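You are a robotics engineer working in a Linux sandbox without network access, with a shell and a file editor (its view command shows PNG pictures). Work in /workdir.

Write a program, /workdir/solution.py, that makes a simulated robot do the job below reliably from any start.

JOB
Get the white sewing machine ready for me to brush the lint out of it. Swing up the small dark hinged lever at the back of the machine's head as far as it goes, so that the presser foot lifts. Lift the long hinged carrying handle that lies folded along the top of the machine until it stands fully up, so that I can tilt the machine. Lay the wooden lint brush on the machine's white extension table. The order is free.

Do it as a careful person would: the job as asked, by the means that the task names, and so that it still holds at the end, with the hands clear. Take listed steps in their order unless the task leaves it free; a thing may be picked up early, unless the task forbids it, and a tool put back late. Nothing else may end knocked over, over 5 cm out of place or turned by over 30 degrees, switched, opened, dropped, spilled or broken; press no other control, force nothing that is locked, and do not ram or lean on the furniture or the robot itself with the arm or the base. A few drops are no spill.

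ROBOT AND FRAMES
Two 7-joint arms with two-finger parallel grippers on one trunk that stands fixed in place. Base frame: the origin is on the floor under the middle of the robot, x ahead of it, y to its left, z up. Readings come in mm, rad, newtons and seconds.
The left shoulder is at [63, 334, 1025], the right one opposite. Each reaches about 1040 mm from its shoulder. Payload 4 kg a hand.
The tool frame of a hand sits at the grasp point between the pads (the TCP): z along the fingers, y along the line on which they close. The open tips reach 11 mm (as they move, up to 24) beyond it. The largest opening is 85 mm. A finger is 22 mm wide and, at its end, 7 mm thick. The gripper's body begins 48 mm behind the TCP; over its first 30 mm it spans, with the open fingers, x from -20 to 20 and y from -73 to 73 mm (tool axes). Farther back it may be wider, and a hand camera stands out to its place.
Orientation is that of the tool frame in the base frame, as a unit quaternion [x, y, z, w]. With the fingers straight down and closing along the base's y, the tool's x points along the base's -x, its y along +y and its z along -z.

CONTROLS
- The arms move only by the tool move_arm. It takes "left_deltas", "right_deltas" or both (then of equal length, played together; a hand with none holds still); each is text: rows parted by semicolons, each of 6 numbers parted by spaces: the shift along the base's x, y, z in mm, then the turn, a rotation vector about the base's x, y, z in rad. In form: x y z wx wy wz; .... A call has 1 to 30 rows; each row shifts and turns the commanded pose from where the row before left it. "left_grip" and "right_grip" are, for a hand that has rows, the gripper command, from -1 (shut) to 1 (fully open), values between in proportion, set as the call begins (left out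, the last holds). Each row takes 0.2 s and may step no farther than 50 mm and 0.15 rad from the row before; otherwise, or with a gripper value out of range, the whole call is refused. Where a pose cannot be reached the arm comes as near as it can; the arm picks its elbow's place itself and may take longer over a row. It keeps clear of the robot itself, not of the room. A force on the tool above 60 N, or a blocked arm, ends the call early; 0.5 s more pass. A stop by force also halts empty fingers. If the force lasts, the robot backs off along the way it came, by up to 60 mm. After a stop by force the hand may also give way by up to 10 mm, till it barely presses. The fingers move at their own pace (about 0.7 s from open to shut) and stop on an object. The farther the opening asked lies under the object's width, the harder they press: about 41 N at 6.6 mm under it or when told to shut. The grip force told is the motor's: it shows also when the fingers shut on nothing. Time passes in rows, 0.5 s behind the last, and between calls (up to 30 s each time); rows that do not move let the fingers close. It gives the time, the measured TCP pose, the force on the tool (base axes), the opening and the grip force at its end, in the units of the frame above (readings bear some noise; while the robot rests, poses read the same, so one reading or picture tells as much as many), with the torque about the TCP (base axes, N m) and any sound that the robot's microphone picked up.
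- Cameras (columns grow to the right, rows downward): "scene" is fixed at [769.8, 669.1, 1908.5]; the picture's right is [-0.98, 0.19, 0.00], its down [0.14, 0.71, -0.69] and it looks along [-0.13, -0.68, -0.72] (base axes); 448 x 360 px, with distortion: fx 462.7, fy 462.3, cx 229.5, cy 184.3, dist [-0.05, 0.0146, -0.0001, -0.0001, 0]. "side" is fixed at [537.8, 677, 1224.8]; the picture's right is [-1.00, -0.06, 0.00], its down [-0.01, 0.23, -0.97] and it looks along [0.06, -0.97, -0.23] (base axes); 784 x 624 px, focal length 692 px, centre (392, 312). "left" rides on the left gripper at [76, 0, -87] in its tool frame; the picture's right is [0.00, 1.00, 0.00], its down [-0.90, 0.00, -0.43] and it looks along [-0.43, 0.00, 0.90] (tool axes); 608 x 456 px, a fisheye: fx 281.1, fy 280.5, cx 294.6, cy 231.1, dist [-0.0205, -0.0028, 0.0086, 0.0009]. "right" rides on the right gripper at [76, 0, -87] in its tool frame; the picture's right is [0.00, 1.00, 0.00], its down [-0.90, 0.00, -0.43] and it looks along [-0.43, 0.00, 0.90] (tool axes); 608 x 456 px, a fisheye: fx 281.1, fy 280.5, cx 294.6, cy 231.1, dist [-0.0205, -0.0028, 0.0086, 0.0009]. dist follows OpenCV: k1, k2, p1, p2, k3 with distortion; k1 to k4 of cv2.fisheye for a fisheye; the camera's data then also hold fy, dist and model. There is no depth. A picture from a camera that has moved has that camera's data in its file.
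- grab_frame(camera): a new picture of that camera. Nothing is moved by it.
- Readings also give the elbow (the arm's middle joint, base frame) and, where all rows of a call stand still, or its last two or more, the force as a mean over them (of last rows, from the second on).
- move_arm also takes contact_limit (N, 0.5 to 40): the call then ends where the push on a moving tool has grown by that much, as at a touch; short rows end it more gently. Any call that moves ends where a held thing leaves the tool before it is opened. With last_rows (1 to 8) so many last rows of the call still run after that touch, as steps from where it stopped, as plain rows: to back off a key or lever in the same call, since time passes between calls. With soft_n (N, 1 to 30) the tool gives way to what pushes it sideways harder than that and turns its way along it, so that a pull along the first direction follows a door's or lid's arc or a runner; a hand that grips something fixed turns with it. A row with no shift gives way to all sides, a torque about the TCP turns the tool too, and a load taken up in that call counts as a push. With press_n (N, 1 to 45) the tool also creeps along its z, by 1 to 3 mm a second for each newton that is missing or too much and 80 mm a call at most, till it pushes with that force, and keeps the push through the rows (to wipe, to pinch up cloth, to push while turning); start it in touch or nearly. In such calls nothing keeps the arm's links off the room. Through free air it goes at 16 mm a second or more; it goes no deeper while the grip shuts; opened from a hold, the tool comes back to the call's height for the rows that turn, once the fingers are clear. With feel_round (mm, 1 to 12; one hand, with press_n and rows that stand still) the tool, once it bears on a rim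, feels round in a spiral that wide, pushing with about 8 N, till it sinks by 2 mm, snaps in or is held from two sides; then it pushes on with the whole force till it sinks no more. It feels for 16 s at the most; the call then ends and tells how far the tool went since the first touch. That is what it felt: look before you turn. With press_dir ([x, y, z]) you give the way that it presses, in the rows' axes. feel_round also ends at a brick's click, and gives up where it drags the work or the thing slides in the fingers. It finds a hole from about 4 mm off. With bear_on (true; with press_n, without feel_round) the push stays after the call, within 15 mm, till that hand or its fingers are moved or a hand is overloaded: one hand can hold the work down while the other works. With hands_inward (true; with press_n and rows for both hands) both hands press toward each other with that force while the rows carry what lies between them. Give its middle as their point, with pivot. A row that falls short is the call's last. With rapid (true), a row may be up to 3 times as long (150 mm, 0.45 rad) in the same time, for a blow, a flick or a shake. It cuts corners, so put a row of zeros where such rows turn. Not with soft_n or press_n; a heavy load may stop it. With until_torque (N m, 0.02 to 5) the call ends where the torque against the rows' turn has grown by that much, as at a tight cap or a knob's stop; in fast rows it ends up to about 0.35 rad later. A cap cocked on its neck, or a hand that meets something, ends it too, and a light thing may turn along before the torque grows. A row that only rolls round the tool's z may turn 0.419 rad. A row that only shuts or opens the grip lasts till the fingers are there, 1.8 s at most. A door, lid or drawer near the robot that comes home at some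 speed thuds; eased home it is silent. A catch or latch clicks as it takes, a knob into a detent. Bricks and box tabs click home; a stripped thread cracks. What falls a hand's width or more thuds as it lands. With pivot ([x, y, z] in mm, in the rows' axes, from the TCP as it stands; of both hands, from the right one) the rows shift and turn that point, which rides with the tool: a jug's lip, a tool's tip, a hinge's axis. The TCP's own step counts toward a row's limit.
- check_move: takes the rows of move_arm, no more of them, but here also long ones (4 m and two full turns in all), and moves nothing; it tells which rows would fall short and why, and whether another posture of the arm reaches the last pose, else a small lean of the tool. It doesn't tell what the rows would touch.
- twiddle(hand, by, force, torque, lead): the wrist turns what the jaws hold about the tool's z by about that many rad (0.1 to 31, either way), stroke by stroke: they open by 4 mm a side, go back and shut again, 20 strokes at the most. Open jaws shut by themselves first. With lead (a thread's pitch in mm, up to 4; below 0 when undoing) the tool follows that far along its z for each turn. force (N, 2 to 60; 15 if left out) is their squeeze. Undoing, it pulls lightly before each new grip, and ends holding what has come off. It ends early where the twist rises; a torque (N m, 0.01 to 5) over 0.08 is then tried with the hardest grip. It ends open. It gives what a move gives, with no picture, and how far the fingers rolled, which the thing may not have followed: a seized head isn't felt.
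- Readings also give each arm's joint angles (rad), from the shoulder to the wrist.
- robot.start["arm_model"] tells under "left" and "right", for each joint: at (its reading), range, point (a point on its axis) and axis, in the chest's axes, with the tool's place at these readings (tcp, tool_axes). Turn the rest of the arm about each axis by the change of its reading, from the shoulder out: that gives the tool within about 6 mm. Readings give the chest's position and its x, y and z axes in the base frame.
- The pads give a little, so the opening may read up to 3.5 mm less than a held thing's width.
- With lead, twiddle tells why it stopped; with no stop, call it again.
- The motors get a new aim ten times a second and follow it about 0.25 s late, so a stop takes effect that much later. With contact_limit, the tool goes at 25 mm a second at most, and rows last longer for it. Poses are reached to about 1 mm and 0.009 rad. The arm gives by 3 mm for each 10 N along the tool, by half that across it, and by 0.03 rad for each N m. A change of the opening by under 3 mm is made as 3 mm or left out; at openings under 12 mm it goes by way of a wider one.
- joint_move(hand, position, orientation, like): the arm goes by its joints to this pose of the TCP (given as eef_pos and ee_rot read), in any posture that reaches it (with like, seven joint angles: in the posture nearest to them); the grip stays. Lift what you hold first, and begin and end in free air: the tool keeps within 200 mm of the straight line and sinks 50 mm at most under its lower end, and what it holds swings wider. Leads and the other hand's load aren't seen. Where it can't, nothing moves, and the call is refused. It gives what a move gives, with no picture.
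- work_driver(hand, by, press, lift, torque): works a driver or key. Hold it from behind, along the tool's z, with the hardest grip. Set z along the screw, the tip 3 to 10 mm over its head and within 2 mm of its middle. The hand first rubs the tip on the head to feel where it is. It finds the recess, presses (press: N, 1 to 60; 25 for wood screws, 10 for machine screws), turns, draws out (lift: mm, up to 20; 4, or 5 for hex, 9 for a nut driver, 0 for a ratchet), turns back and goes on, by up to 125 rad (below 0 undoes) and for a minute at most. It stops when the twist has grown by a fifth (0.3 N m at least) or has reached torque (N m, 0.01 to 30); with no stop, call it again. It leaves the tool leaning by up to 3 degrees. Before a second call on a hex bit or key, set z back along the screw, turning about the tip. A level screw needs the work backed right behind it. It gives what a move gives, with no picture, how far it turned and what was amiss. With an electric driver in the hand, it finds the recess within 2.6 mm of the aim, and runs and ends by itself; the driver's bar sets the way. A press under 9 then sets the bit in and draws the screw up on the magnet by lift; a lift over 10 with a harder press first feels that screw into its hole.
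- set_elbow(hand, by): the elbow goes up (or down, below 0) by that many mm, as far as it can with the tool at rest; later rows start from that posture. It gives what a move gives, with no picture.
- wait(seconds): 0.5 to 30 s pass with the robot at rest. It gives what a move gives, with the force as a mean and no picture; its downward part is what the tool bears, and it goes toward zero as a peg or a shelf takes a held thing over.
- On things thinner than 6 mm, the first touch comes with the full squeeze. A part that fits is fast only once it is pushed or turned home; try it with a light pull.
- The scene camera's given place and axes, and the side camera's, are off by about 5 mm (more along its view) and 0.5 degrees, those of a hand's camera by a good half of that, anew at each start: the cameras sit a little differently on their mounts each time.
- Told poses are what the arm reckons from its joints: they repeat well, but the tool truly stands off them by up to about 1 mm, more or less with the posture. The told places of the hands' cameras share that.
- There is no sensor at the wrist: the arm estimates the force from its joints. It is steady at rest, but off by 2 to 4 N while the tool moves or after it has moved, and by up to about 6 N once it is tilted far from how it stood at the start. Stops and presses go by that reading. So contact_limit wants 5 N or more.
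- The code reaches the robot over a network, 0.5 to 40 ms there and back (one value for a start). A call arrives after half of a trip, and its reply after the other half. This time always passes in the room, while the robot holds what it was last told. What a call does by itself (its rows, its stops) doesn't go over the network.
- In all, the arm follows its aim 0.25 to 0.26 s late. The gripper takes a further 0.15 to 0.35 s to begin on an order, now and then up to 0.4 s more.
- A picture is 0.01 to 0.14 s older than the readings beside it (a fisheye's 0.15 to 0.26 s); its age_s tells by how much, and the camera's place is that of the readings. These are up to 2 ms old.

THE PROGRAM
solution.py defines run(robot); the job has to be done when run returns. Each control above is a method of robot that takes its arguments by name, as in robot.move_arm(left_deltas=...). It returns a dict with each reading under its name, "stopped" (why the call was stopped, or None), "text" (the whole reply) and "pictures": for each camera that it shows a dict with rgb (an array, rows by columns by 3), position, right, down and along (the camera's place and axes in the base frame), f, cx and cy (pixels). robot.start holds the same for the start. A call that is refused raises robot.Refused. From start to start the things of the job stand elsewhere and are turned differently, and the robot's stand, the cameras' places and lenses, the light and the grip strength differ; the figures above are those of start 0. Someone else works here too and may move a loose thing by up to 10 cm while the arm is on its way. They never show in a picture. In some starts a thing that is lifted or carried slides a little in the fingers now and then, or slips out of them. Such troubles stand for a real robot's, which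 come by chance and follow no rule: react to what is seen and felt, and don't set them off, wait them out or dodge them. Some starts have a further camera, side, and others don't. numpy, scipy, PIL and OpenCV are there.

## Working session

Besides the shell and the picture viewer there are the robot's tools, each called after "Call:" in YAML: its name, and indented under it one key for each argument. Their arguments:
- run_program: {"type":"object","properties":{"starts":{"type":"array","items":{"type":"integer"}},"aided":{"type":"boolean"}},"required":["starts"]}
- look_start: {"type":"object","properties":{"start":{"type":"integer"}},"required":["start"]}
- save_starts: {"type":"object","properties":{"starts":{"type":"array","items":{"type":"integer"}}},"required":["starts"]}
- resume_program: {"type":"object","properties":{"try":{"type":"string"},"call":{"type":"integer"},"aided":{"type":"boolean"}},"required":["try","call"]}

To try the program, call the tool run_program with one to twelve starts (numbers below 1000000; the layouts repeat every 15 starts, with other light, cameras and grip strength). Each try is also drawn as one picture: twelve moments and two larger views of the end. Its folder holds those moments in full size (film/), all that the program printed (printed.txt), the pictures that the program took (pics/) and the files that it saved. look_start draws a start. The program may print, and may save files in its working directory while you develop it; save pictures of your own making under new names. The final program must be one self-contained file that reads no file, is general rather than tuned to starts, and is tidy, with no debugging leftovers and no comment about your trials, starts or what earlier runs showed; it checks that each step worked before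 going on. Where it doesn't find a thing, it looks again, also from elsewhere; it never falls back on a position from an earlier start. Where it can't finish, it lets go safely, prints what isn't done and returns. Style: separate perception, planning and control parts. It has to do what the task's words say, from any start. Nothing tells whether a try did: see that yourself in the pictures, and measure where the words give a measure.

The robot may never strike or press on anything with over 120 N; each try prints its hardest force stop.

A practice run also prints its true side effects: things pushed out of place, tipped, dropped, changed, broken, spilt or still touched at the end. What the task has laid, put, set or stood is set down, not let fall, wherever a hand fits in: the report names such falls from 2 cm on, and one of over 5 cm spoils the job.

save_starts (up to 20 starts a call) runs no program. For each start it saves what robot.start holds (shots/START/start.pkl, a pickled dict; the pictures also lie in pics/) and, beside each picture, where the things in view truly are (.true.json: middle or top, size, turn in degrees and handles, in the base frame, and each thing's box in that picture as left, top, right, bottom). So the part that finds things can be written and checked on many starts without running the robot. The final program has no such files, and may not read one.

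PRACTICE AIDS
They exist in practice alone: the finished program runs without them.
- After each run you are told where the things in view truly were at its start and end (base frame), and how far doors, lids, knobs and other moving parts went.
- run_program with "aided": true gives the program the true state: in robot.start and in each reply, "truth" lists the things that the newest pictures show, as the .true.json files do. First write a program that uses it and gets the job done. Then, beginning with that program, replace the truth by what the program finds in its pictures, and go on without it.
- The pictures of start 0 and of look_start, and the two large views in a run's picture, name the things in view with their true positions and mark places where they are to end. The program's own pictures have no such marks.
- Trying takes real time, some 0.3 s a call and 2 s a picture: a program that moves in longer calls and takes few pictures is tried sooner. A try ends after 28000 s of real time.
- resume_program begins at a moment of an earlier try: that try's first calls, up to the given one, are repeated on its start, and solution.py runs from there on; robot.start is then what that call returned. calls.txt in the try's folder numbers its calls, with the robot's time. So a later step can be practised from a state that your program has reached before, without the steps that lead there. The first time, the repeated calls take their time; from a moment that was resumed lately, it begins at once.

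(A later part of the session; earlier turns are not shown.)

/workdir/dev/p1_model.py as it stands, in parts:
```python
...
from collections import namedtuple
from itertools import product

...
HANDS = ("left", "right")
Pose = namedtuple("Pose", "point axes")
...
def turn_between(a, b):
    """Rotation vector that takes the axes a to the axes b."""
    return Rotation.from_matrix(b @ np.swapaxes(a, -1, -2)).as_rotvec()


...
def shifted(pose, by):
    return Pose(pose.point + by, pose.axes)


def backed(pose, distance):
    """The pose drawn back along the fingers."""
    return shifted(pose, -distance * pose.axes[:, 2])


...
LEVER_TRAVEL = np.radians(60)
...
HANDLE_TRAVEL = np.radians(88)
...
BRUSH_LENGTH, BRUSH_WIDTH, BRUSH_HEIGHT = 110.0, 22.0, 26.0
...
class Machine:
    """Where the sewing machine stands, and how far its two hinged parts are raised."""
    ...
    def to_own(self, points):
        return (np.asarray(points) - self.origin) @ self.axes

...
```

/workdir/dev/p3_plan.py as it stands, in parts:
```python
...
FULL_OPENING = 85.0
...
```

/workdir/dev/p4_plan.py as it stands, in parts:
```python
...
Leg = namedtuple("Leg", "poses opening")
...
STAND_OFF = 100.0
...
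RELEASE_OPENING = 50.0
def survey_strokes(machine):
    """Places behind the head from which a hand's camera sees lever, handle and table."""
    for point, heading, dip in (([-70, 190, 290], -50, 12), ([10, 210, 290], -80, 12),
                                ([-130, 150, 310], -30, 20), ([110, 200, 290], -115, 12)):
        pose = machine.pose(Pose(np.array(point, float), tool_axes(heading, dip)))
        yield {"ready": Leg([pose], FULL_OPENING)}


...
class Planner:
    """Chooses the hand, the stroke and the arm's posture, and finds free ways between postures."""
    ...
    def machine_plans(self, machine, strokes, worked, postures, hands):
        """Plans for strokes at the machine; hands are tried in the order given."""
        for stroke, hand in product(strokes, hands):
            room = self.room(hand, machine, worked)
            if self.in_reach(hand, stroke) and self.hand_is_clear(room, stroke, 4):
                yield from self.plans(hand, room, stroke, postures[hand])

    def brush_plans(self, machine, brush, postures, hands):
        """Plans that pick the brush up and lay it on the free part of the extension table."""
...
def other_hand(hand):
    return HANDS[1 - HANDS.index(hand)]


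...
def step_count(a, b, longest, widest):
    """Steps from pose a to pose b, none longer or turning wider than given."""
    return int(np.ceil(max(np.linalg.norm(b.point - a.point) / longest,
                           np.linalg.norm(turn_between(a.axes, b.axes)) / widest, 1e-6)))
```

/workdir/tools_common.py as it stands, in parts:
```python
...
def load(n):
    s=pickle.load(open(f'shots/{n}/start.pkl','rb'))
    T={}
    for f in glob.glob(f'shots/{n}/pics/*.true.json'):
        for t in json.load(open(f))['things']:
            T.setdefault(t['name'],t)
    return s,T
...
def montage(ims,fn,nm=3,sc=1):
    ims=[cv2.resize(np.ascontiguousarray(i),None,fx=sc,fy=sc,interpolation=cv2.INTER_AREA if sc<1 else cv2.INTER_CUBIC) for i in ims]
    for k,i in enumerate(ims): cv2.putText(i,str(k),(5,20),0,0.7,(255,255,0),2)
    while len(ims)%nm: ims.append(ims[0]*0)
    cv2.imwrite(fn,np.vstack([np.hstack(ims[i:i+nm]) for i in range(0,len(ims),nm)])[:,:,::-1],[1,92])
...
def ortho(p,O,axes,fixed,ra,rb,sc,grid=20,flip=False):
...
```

```bash
cd /workdir; cat > dev/p5_control.py <<'E'
# ======================================================================================
# Control
# ======================================================================================

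class Setback(Exception):
    """An attempt did not work out; the hand is clear again and the step may be retried."""


class Body:
    """The robot's controls, in terms of poses."""

    MAX_ROWS = 30

    def __init__(self, robot):
        self.robot, self.reading = robot, robot.start

    def pose(self, hand):
        return Pose(np.array(self.reading[f"{hand}_eef_pos"]),
                    Rotation.from_quat(self.reading[f"{hand}_ee_rot"]).as_matrix())

    def postures(self):
        return {hand: np.array(self.reading[f"{hand}_joint angles"]) for hand in HANDS}

    def opening(self, hand):
        return self.reading[f"{hand}_width"]

    def look(self, camera):
        if camera in HANDS:
            self.reading = self.robot.wait(seconds=0.5)
        return View(self.robot.grab_frame(camera=camera)["pictures"][camera])

    def grip(self, hand, opening):
        self._play(hand, [np.zeros(6)], opening)

    def move(self, hand, leg, step=15.0, feel=None):
        """Follows a leg in rows of at most step mm; False if something stopped it early."""
        rows, last = [], self.pose(hand)
        for pose in leg.poses:
            count = step_count(last, pose, step, 0.07)
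            change = np.append(pose.point - last.point, turn_between(last.axes, pose.axes))
            rows += [change / count] * count
            last = pose
        options = {} if feel is None else {"contact_limit": feel}
        return all(self._play(hand, rows[i:i + self.MAX_ROWS], leg.opening, **options)
                   for i in range(0, len(rows), self.MAX_ROWS))

    def _play(self, hand, rows, opening, **options):
        options[f"{hand}_deltas"] = "; ".join(" ".join(f"{v:.5f}" for v in row) for row in rows)
        options[f"{hand}_grip"] = float(2 * opening / FULL_OPENING - 1)
        self.reading = self.robot.move_arm(**options)
        return not self.reading["stopped"]

    def move_joints(self, hand, pose, posture):
        """Goes to a pose by the joints; False if the robot declines or is stopped."""
        try:
            self.reading = self.robot.joint_move(
                hand=hand, position=pose.point.tolist(), like=posture.tolist(),
                orientation=Rotation.from_matrix(pose.axes).as_quat().tolist())
        except self.robot.Refused:
            return False
        return not self.reading["stopped"]


class Job:
    """The three steps, each one checked by sight and retried if it did not work."""

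    ATTEMPTS = 5
    BUMP = 12.0
    TOUCH = 5.0

    def __init__(self, robot):
        self.body, self.planner = Body(robot), Planner(robot.start)
        self.start_pictures = robot.start["pictures"]
        self.fixed_cameras = [name for name in self.start_pictures if name not in HANDS]
        self.machine, self.hand = None, "right"
        self.survey_view = None
        self.brush_is_laid = False

    # ----- the whole job

    def undone(self):
        """The steps that are not known to be done, by what is still amiss."""
        machine, steps = self.machine, {}
        if machine is None or machine.lever < LEVER_TRAVEL - ANGLE_TOLERANCE:
            steps["the presser foot lever is not fully up"] = self.raise_lever
        if machine is None or machine.handle < HANDLE_TRAVEL - ANGLE_TOLERANCE:
            steps["the carrying handle is not fully up"] = self.raise_handle
        if not self.brush_is_laid:
            steps["the lint brush does not lie on the extension table"] = self.lay_brush
        return steps

    def do(self):
        self.locate_machine()
        self.survey()
        for _ in range(2):
            if self.undone():
                for step in self.undone().values():
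                    self.persist(step)
                self.survey()

    def persist(self, step):
        for _ in range(self.ATTEMPTS):
            try:
                return step()
            except Setback as setback:
                print(f"Setback: {setback}.")

    # ----- getting about

    def hands(self):
        return [self.hand, other_hand(self.hand)]

    def travel(self, hand, goal, pose=None):
        """Takes an arm to a posture through free air; False if no way is found."""
        arm = self.planner.arms[hand]
        postures = self.body.postures()
        room = self.planner.room(hand, self.machine, other_posture=postures[other_hand(hand)])
        route = self.planner.route(hand, room, postures[hand], goal)
        if route is None:
            return False
        stops = np.vstack([np.linspace(a, b, 2 + int(np.abs(b - a).max() / 1.2))[1:]
                           for a, b in zip([postures[hand]] + route, route)])
        poses = [arm.pose(stop) for stop in stops[:-1]] + [pose or arm.pose(goal)]
        return all(self.body.move_joints(hand, *stop) for stop in zip(poses, stops))

    def park(self, hand):
        parked = self.planner.parked(hand)
        return np.abs(self.body.postures()[hand] - parked).max() < 0.2 or self.travel(hand, parked)

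    def get_ready(self, plans, purpose):
        """Goes to the start of the first plan that can be reached, and returns its stroke."""
        for plan in islice(plans, 8):
            if (self.park(other_hand(plan.hand))
                    and self.travel(plan.hand, plan.posture, plan.stroke["ready"].poses[0])):
                self.hand = plan.hand
                return plan.stroke
        raise Setback(f"no arm finds a free way to {purpose}")

    def get_ready_at_machine(self, strokes, part):
        plans = self.planner.machine_plans(self.machine, strokes, part,
                                           self.body.postures(), self.hands())
        return self.get_ready(plans, f"the {part}")

    def withdraw(self, first_shift, opening):
        eased = shifted(self.body.pose(self.hand), first_shift)
        self.body.move(self.hand, Leg([eased, backed(eased, STAND_OFF)], opening), 8)

    # ----- looking

    def locate_machine(self):
        self.machine = find_machine([View(self.start_pictures[name]) for name in self.fixed_cameras])

    def survey(self):
        """Looks the machine over from close by, from further places if need be."""
        for stroke in survey_strokes(self.machine):
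            try:
                self.get_ready_at_machine([stroke], "machine")
                self.body.grip(self.hand, FULL_OPENING)
                view = self.read_machine()
            except Setback:
                continue
            self.brush_is_laid = lies_on_table(self.machine, find_brush(self.machine, view))
            return
        raise Setback("the machine cannot be made out from close by")

    def read_machine(self):
        view = self.body.look(self.hand)
        machine = read_machine(self.machine, view)
        if machine is None:
            raise Setback("the machine is not where it was seen before")
        self.machine = machine
        return view

    # ----- the hinged parts

    def raise_lever(self):
        self.swing_up("lever", lever_strokes)
        if self.machine.lever < LEVER_TRAVEL - ANGLE_TOLERANCE:
            raise Setback("the lever did not stay fully up")

    def raise_handle(self):
        self.swing_up("handle", handle_strokes)
        if self.machine.handle < HANDLE_TRAVEL - ANGLE_TOLERANCE:
            raise Setback("the handle did not stay fully up")

    def swing_up(self, part, strokes):
        """Aims by a close look, swings the part up, eases it against its stop and looks again."""
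        body = self.body
        self.get_ready_at_machine(strokes(self.machine), part)
        self.read_machine()
        stroke = self.get_ready_at_machine(strokes(self.machine), part)
        if not body.move(self.hand, stroke["enter"], 4, self.BUMP):
            body.move(self.hand, Leg(stroke["ready"].poses, stroke["enter"].opening), 8)
        elif not body.move(self.hand, stroke["swing"], 4, self.BUMP):
            self.withdraw(-6 * Z, stroke["swing"].opening)
        else:
            body.move(self.hand, stroke["seat"], 0.6, self.TOUCH)
            body.move(self.hand, stroke["leave"], 8)
        body.grip(self.hand, FULL_OPENING)
        self.read_machine()

    # ----- the brush

    def search_brush(self):
        for camera in [self.hand] + self.fixed_cameras + [other_hand(self.hand)]:
            brush = find_brush(self.machine, self.body.look(camera))
            if brush is not None:
                return brush
        raise Setback("the brush is nowhere to be seen")

    def lay_brush(self):
        brush = self.search_brush()
        if not lies_on_table(self.machine, brush):
            stroke = self.pick_brush(brush)
            self.deliver_brush(stroke)
            brush = self.search_brush()
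        self.brush_is_laid = lies_on_table(self.machine, brush)
        if not self.brush_is_laid:
            raise Setback("the brush did not end up well on the table")

    def get_ready_at_brush(self, brush):
        plans = self.planner.brush_plans(self.machine, brush, self.body.postures(), self.hands())
        return self.get_ready(plans, "the brush")

    def holds_brush(self):
        return 0.5 * BRUSH_WIDTH < self.body.opening(self.hand) < 1.6 * BRUSH_WIDTH

    def pick_brush(self, brush):
        body = self.body
        self.get_ready_at_brush(brush)
        brush = self.search_brush()
        stroke = self.get_ready_at_brush(brush)
        body.move(self.hand, stroke["near"])
        if not same_place(brush, find_brush(self.machine, body.look(self.hand))):
            trouble = "the brush is no longer where it was"
        elif not body.move(self.hand, stroke["grasp"], 4, self.BUMP):
            trouble = "the fingers met something beside the brush"
        else:
            body.grip(self.hand, 0.0)
            if self.holds_brush():
                return stroke
            trouble = "the fingers missed the brush"
            body.grip(self.hand, stroke["grasp"].opening)
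        body.move(self.hand, stroke["near"])
        body.move(self.hand, stroke["ready"])
        raise Setback(trouble)

    def deliver_brush(self, stroke):
        body = self.body
        for name, step, feel in (("lift", 6, None), ("carry", 14, None), ("rise", 10, None),
                                 ("cross", 10, None)):
            if name in stroke and not (body.move(self.hand, stroke[name], step, feel)
                                       and self.holds_brush()):
                raise Setback("the brush slipped")
        down = stroke["lower"].poses[0]
        body.move(self.hand, Leg([shifted(down, -8 * Z)], 0.0), 1.0, self.TOUCH)
        body.grip(self.hand, RELEASE_OPENING)
        body.move(self.hand, stroke["leave"], 10)
        body.grip(self.hand, FULL_OPENING)


def run(robot):
    job = Job(robot)
    try:
        job.do()
    except (Setback, robot.Refused) as reason:
        print(f"Giving up: {reason}.")
    for shortfall in job.undone():
        print(f"Not done: {shortfall}.")
E
sed -i 's/from itertools import product/from itertools import islice, product/' dev/p1_model.py
cat > dev/p2_stub.py <<'E'
Brush=namedtuple("Brush","foot yaw")
ANGLE_TOLERANCE=np.radians(4)
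class View:
    def __init__(s,p): s.p=p
def find_machine(views): 
    h=TRUTH['carrying handle']
    return Machine(np.array(h['pivot'])-[190,0,272],0,np.radians(TRUTH['presser foot lever']['now']),np.radians(h['now']))
def read_machine(m,v): return find_machine(0)
def find_brush(m,v):
    b=TRUTH['lint brush']; return Brush(np.array(b['centre'])-13*Z,np.radians(b['yaw']))
def same_place(a,b): return np.linalg.norm(a.foot-b.foot)<6
def lies_on_table(m,b): return m.to_own(b.foot)[2]>70
E
cat > dev/p9_debug.py <<'E'

# ---------------- development only: logging wrapper
import pickle as _pickle, time as _time
TRUTH={}
_run=run
_LOG=[]
def _log(*a): _LOG.append(' '.join(str(x) for x in a))
class _Spy:
    def __init__(s,r):
        s.r=r; s.start=r.start; s.Refused=r.Refused; s.shots=[]; s.last=r.start; s.n=0; s.note(r.start); s.peak=0
    def note(s,r):
        t=r.get('truth') or []
        for x in (t['things'] if isinstance(t,dict) else t): TRUTH[x['name']]=x
    def __getattr__(s,name):
        def call(**k):
            import inspect
            who='/'.join(f.function for f in inspect.stack(0)[1:9] if f.function not in('<genexpr>','_play','run','do','persist','call'))
            try: r=getattr(s.r,name)(**k)
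            except s.Refused as x:
                _log('REFUSED',name,who,x,k.get('hand'),np.round(k.get('position',0)),np.round(k.get('like',0),2),'from',s.last.get(k.get('hand','left')+'_joint angles')); print('refused',name); raise
            s.n+=1; s.note(r)
            if name=='grab_frame':
                c=k['camera']; s.shots.append(dict(r['pictures'][c],cam=c,who=who,truth={a:TRUTH.get(a) for a in('carrying handle','presser foot lever','lint brush')},read={a:v for a,v in s.last.items() if a not in('pictures','truth','arm_model')}))
                _log(s.n,'shot',len(s.shots)-1,c,who)
            else:
                s.last=r
                if name!='wait':
                    h=k.get('hand') or ('left' if 'left_deltas' in k else 'right')
                    ex='dq %.2f'%np.abs(np.array(k['like'])-r[h+'_joint angles']).max() if 'like' in k else ''
                    s.peak=max(s.peak,np.linalg.norm(r[h+'_ft_force']))
                    _log(s.n,r['time'],h,who[:45],r[h+'_eef_pos'],'F',r[h+'_ft_force'],'w',r[h+'_width'],ex,r.get('heard',''),r['stopped'] or '')
            return r
        return call
def run(robot):
    spy=_Spy(robot)
    try: _run(spy)
    finally:
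        _pickle.dump(spy.shots,open('shots.pkl','wb')); _pickle.dump(robot.start,open('start.pkl','wb')); open('log.txt','w').write('\n'.join(_LOG)+'\npeak %.1f\n'%spy.peak)
E
cat dev/p1_model.py dev/p2_stub.py dev/p3_plan.py dev/p4_plan.py dev/p5_control.py dev/p9_debug.py > solution.py
```

```text
(no output)
```

Call:
run_program:
  starts: [1,7]
  aided: true

```text
start 1: the program ran to its end; ended at 159 s after 77 calls; force stops 0; side effects: none; picture: runs/005_start1/film.png
truly, at the start (base frame, mm): presser foot lever middle [744.0, -176.0, 904.0], turned to 0.5 degrees (shut 0.0, open 60.0); carrying handle middle [942.0, -153.0, 1022.0], turned to -0.0 degrees (shut 0.0, open 88.0); lint brush middle [1011.0, 38.0, 763.0], turned 164.0 degrees; extension table top top [600.0, -240.0, 830.0], turned 180.0 degrees; foot pressure wheel middle [687.0, -202.0, 993.0], turned to 0.0 degrees (shut 0.0, open 90.0); start-stop key middle [705.0, -265.0, 1041.0], slid to -0.0 (shut 0.0, open 2.0)
truly, at the end (base frame, mm): presser foot lever middle [744.0, -150.0, 940.0], turned to 59.7 degrees (shut 0.0, open 60.0); carrying handle middle [942.0, -198.0, 1069.0], turned to 88.0 degrees (shut 0.0, open 88.0); lint brush middle [586.0, -180.0, 843.0], turned 124.0 degrees; extension table top top [600.0, -240.0, 830.0], turned 180.0 degrees; foot pressure wheel middle [687.0, -202.0, 993.0], turned to 0.0 degrees (shut 0.0, open 90.0); start-stop key middle [705.0, -265.0, 1041.0], slid to -0.0 (shut 0.0, open 2.0); thread tension knob middle [799.0, -250.0, 1044.0], turned to 60.0 degrees (shut 0.0, open 120.0); presser foot middle [732.0, -227.0, 868.0], slid to 9.0 (shut 0.0, open 9.0); presser foot sole middle [732.0, -240.0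, 841.0], slid to 2.1 (shut 0.0, open 2.0); spool cap middle [943.0, -182.0, 1039.0], turned 90.0 degrees; extension table middle [732.0, -241.0, 790.0], turned 180.0 degrees; teal tail piece middle [744.0, 163.0, 750.0], its own corners [[772.0, 275.0, 750.0], [689.0, 263.0, 750.0], [739.0, 58.0, 750.0], [796.0, 66.0, 750.0]], 100% lying open; peach thread spool middle [978.0, -182.0, 1038.0], turned 91.0 degrees; speed slider middle [849.0, -304.0, 968.0], slid to 0.0 (shut 0.0, open 80.0); upper mermaid body piece middle [728.0, -294.0, 831.0], its own corners [[744.0, -232.0, 831.0], [712.0, -232.0, 831.0], [714.0, -351.0, 831.0], [751.0, -338.0, 831.0]], 100% lying open; sewing machine middle [885.0, -220.0, 906.0], turned 180.0 degrees
truly, parts that move: presser foot lever turns from 0 (shut) to 60 (open) degrees: 0.5 at the start, 0.5 to 60 on the way, 59.7 at the end; carrying handle turns from 0 (shut) to 88 (open) degrees: -0 at the start, -0 to 88 on the way, 88 at the end; foot pressure wheel turns from 0 (shut) to 90 (open) degrees: 0 at the start, 0 to 0 on the way, 0 at the end; start-stop key slides from 0 (shut) to 2 (open) mm: -0 at the start, -0 to -0 on the way, -0 at the end; thread tension knob turns from 0 (shut) to 120 (open) degrees: 60 at the start, 60 to 60 on the way, 60 at the end; presser foot slides from 0 (shut) to 9 (open) mm: 0.1 at the start, 0.1 to 9 on the way, 9 at the end; presser foot sole slides from 0 (shut) to 2 (open) mm: 1.8 at the start, 1.8 to 2.1 on the way, 2.1 at the end; bobbin winder spindle turns from 0 (shut) to 360 (open) degrees: 0 at the start, 0 to 0 on the way, -0 at the end
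Setback: the brush slipped.

start 7: the program ran to its end; ended at 117 s after 57 calls; force stops 0; side effects: none; picture: runs/005_start7/film.png
truly, at the start (base frame, mm): presser foot lever middle [744.0, -426.0, 904.0], turned to 0.5 degrees (shut 0.0, open 60.0); carrying handle middle [942.0, -403.0, 1022.0], turned to -0.0 degrees (shut 0.0, open 88.0); lint brush middle [859.0, -221.0, 763.0], turned -37.0 degrees; extension table top top [600.0, -490.0, 830.0], turned 180.0 degrees; start-stop key middle [705.0, -515.0, 1041.0], slid to -0.0 (shut 0.0, open 2.0); foot pressure wheel middle [687.0, -452.0, 993.0], turned to 0.0 degrees (shut 0.0, open 90.0)
truly, at the end (base frame, mm): presser foot lever middle [744.0, -400.0, 940.0], turned to 59.7 degrees (shut 0.0, open 60.0); carrying handle middle [942.0, -448.0, 1069.0], turned to 88.0 degrees (shut 0.0, open 88.0); lint brush middle [584.0, -476.0, 843.0], turned -61.0 degrees; extension table top top [600.0, -490.0, 830.0], turned 180.0 degrees; foot pressure wheel middle [687.0, -452.0, 993.0], turned to 0.0 degrees (shut 0.0, open 90.0); start-stop key middle [705.0, -515.0, 1041.0], slid to -0.0 (shut 0.0, open 2.0); thread tension knob middle [799.0, -500.0, 1044.0], turned to 60.0 degrees (shut 0.0, open 120.0); presser foot middle [732.0, -477.0, 868.0], slid to 9.0 (shut 0.0, open 9.0); presser foot sole middle [732.0, -490.0, 841.0], slid to 2.1 (shut 0.0, open 2.0); spool cap middle [943.0, -432.0, 1039.0], turned 90.0 degrees; extension table middle [732.0, -491.0, 790.0], turned 180.0 degrees; teal tail piece middle [744.0, -87.0, 750.0], its own corners [[772.0, 25.0, 750.0], [689.0, 13.0, 750.0], [738.0, -192.0, 750.0], [796.0, -184.0, 750.0]], 100% lying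 open; peach thread spool middle [978.0, -432.0, 1038.0], turned 91.0 degrees; upper mermaid body piece middle [728.0, -544.0, 831.0], its own corners [[744.0, -482.0, 831.0], [712.0, -482.0, 831.0], [714.0, -601.0, 831.0], [751.0, -588.0, 831.0]], 100% lying open; sewing machine middle [885.0, -470.0, 906.0], turned 180.0 degrees; purple fin piece middle [860.0, -50.0, 750.0], its own corners [[888.0, 6.0, 750.0], [853.0, 12.0, 750.0], [797.0, -100.0, 750.0], [902.0, -119.0, 750.0]], 100% lying open
truly, parts that move: presser foot lever turns from 0 (shut) to 60 (open) degrees: 0.5 at the start, 0.5 to 60 on the way, 59.7 at the end; carrying handle turns from 0 (shut) to 88 (open) degrees: -0 at the start, -0 to 88 on the way, 88 at the end; start-stop key slides from 0 (shut) to 2 (open) mm: -0 at the start, -0 to -0 on the way, -0 at the end; foot pressure wheel turns from 0 (shut) to 90 (open) degrees: 0 at the start, 0 to 0 on the way, 0 at the end; thread tension knob turns from 0 (shut) to 120 (open) degrees: 60 at the start, 60 to 60 on the way, 60 at the end; presser foot slides from 0 (shut) to 9 (open) mm: 0.1 at the start, 0.1 to 9 on the way, 9 at the end; presser foot sole slides from 0 (shut) to 2 (open) mm: 1.8 at the start, 1.8 to 2.1 on the way, 2.1 at the end; bobbin winder spindle turns from 0 (shut) to 360 (open) degrees: 0 at the start, 0 to 0 on the way, -0 at the end
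```

```bash
cd /workdir; grep -v -E "shot|move_joints" runs/005_start1/log.txt | sed -e 's#/[a-z_/]* # #' | cut -c1-330; grep -o "dq [0-9.]*" runs/005_start*/log.txt | cut -d' ' -f2 | tr '\n' ' '
```

```text
8 25.2 right grip/survey/<module> [679.9, -10.0, 1040.0] F [1.5, -0.2, 2.8] w 85.3   
15 37.4 right move [762.9, -146.5, 873.8] F [0.1, 3.0, 3.5] w 85.3   
16 43.1 right move [772.4, -97.0, 929.2] F [1.9, 1.5, 2.5] w 85.3  click 
17 46.5 right move [771.8, -95.8, 934.4] F [0.1, 1.5, 1.7] w 85.3   stopped in row 14 (right hand): the force on the tool changed by as much as was asked; the commanded pose now lies on the row's line, as far along as the tool got
18 50.0 right move [689.8, -50.8, 953.5] F [2.6, 1.6, 4.6] w 85.3   
19 50.7 right grip [690.2, -50.9, 953.3] F [2.5, 1.8, 4.6] w 85.3   
27 66.3 right move [873.2, -136.6, 1021.4] F [0.2, 1.8, 4.3] w 46.3   
28 72.8 right move [872.3, -199.6, 1087.9] F [2.3, 3.4, 1.9] w 46.3   
29 73.7 right move [872.1, -206.2, 1088.3] F [1.2, 3.3, 1.6] w 46.3   
30 77.3 right move [872.0, -211.8, 1087.0] F [1.7, 5.0, 4.7] w 46.3   stopped in row 15 (right hand): the force on the tool changed by as much as was asked; the commanded pose now lies on the row's line, as far along as the tool got
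31 80.8 right move [795.3, -195.3, 1150.6] F [0.6, 1.4, 3.7] w 46.3   
32 82.1 right grip [795.5, -195.2, 1149.7] F [0.0, 0.8, 3.7] w 85.3   
43 96.4 left move [977.3, 47.6, 817.9] F [-0.4, -0.7, 2.5] w 85.3   
46 100.3 left move [998.8, 41.2, 776.1] F [0.3, -1.3, 1.5] w 85.3   
47 101.8 left grip [998.9, 41.7, 775.9] F [0.1, -1.3, 1.4] w 22.0   
48 103.6 left move [998.3, 41.9, 810.8] F [-0.1, 0.2, 1.5] w 22.0   
49 109.8 left move [606.1, 4.2, 811.3] F [-1.7, 0.0, 0.9] w 0.0   stopped in row 29 (left hand): the held thing left the tool; the commanded pose is now the measured one
57 122.4 left move [653.4, 3.4, 834.5] F [-0.3, -0.4, 2.3] w 85.3   
60 126.7 left move [655.4, 0.7, 780.1] F [0.2, -0.6, 2.0] w 85.3   
61 128.4 left grip [655.4, 0.7, 780.3] F [0.2, -0.7, 1.9] w 22.0   
62 130.1 left move [656.8, -0.3, 814.6] F [-0.5, -0.2, 0.9] w 22.0   
63 131.8 left move [583.5, 1.3, 815.2] F [1.5, -0.1, 0.4] w 22.0   
64 133.9 left move [584.2, 0.7, 891.2] F [0.9, 1.6, 0.8] w 22.0   
65 138.2 left move [583.2, -177.0, 878.1] F [-0.5, -0.4, 0.8] w 22.0   
66 141.8 left move [583.9, -177.2, 868.2] F [-1.3, 0.3, 1.4] w 22.0   stopped in row 16 (left hand): the force on the tool changed by as much as was asked; the commanded pose now lies on the row's line, as far along as the tool got
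67 143.2 left grip [583.9, -177.2, 868.2] F [-1.2, 0.3, 0.1] w 50.4   
68 146.7 left move [575.3, -165.8, 1008.7] F [-0.1, -0.3, 0.9] w 50.4   
69 148.0 left grip [575.3, -165.8, 1008.6] F [-0.2, -0.4, 1.1] w 85.3   
75 158.0 left grip/survey/<module> [679.9, -10.1, 1039.8] F [-0.2, -0.7, 1.3] w 85.3   
peak 7.1
0.18 0.05 0.03 0.08 0.02 0.00 0.02 0.02 0.01 0.01 0.01 0.01 0.01 0.03 0.08 0.00 0.00 0.01 0.00 0.02 0.05 0.01 0.02 0.01 0.02 0.01 0.02 0.14 0.06 0.02 0.01 0.00 0.01 0.01 0.02 
```

View /workdir/runs/005_start1/film.png

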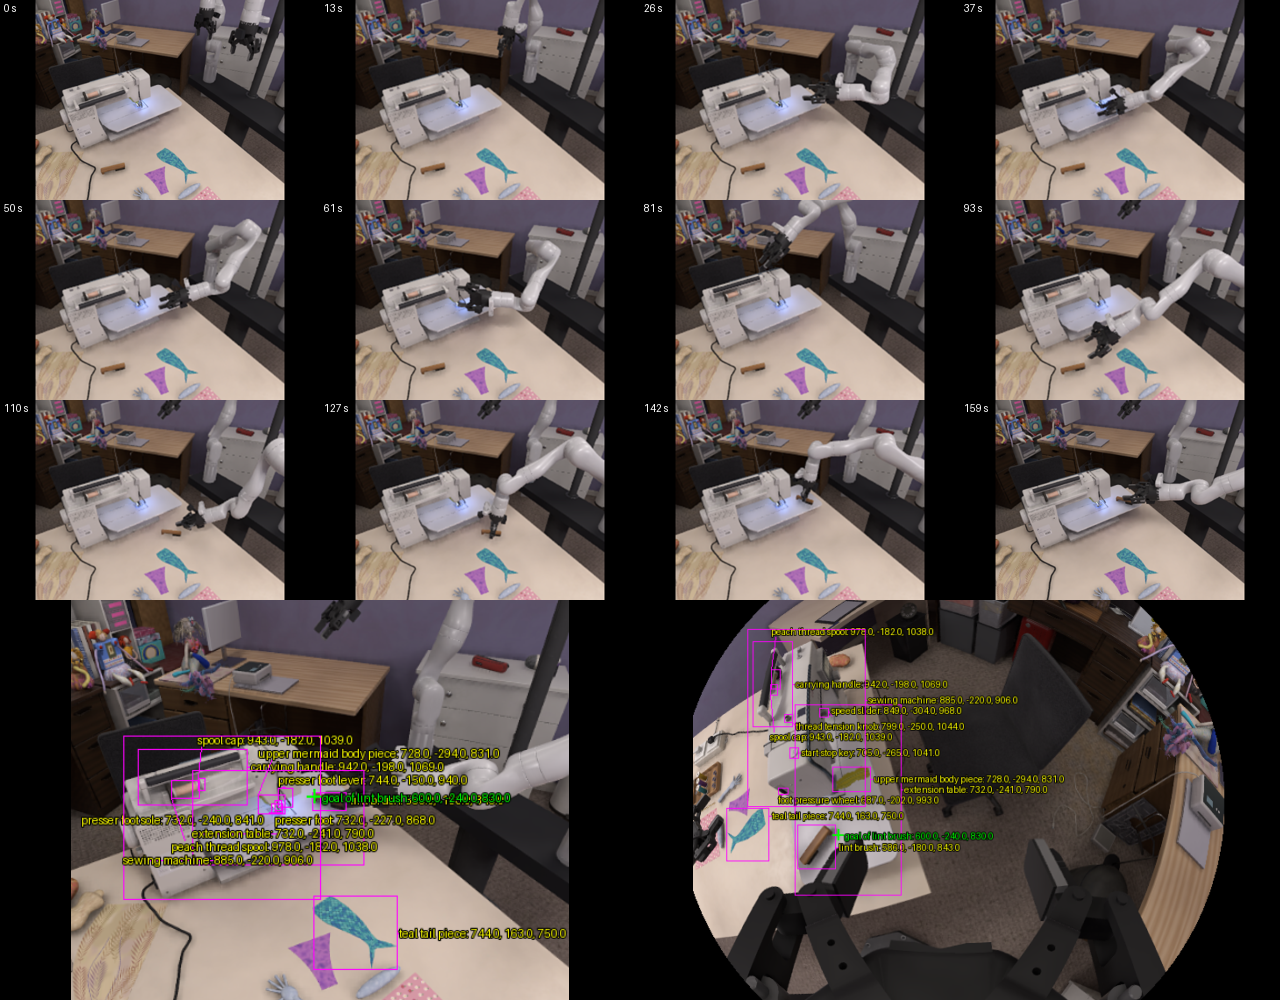

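```bash
cd /workdir; python3 -c "
from tools_common import *
S=pickle.load(open('runs/005_start7/shots.pkl','rb'))
print([s['who'][:30] for s in S])
montage([S[i]['rgb'] for i in [0,1,2,3,4,6,7,8,9]],'v/a.jpg',3,1)
"
```

```text
['look/read_machine/survey/<modu', 'look/read_machine/swing_up/rai', 'look/read_machine/swing_up/rai', 'look/read_machine/swing_up/rai', 'look/read_machine/swing_up/rai', 'look/search_brush/lay_brush/<m', 'look/search_brush/pick_brush/l', 'look/pick_brush/lay_brush/<mod', 'look/search_brush/lay_brush/<m', 'look/read_machine/survey/<modu']
```

View /workdir/v/a.jpg

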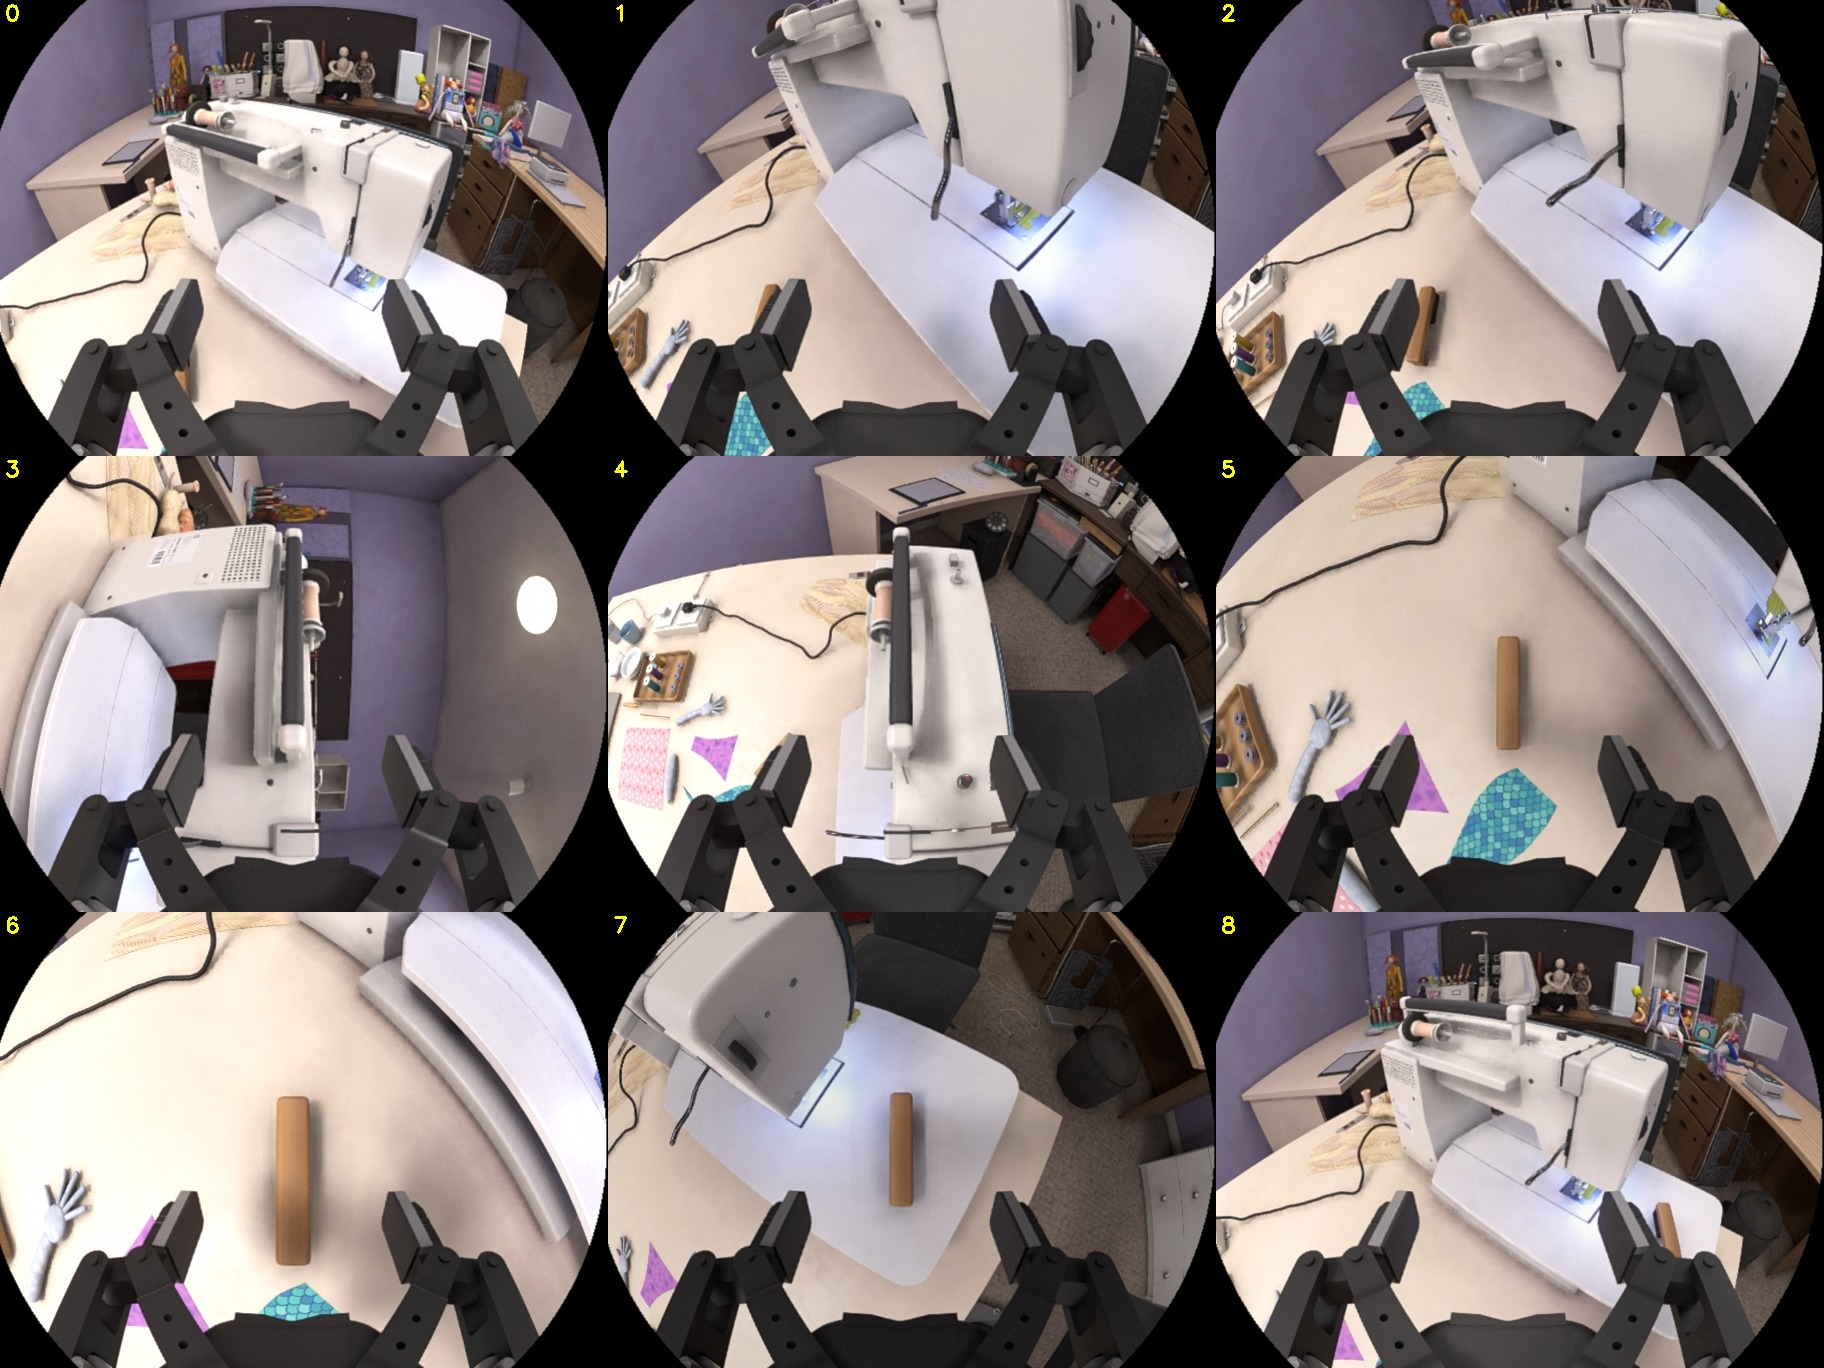

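```bash
cd /workdir; cat > dev/t4.py <<'E'
import sys; sys.path[:0]=['.']
from tools_common import *
from scipy.spatial.transform import Rotation as Rot
acc={x:[] for x in (11,-11,20)}
for n in range(20):
    s,T=load(n)
    for h in ('left','right'):
        p=dict(s['pictures'][h]); R=Rot.from_quat(s[h+'_ee_rot']).as_matrix(); t=np.array(s[h+'_eef_pos'])
        p['position']=(p['position']-t)@R
        for k in('right','down','along'): p[k]=p[k]@R
        if h=='left' and n<8: print(p['position'],p['along']*1000,p['f'],p['cx'],p['cy'],p['rgb'].shape,p['model'],s[h+'_width'])
        for x in acc: acc[x].append(ortho(p,np.zeros(3),(1,2),x,(-10,80),(-70,30),6,10))
cv2.imwrite('v/a.jpg',np.hstack([(np.mean(a,0)/255)**.6*255 for a in acc.values()])[:,:,::-1].astype(np.uint8),[1,92])
E
python3 dev/t4.py
```

```text
[ 76.1   0.5 -86.5] [-429.     1.1  903.3] 281.1 294.6 231.1 (456, 608, 3) fisheye 85.2
[ 77.    0.2 -86.5] [-430.5   -0.8  902.7] 281.1 294.6 231.1 (456, 608, 3) fisheye 85.3
[ 75.9   1.1 -86.3] [-430.6   -0.3  902.6] 281.1 294.6 231.1 (456, 608, 3) fisheye 85.0
[ 76.4   0.9 -86.4] [-429.6    1.5  903. ] 281.1 294.6 231.1 (456, 608, 3) fisheye 85.1
[ 76.3   1.1 -86. ] [-430.3    0.4  902.7] 281.1 294.6 231.1 (456, 608, 3) fisheye 85.1
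[ 75.7  -0.5 -86.2] [-429.5   -0.2  903.1] 281.1 294.6 231.1 (456, 608, 3) fisheye 85.2
[ 76.9   0.8 -86.1] [-431.1   -1.3  902.3] 281.1 294.6 231.1 (456, 608, 3) fisheye 85.3
[ 77.    0.5 -86.4] [-430.     1.4  902.8] 281.1 294.6 231.1 (456, 608, 3) fisheye 85.1
```

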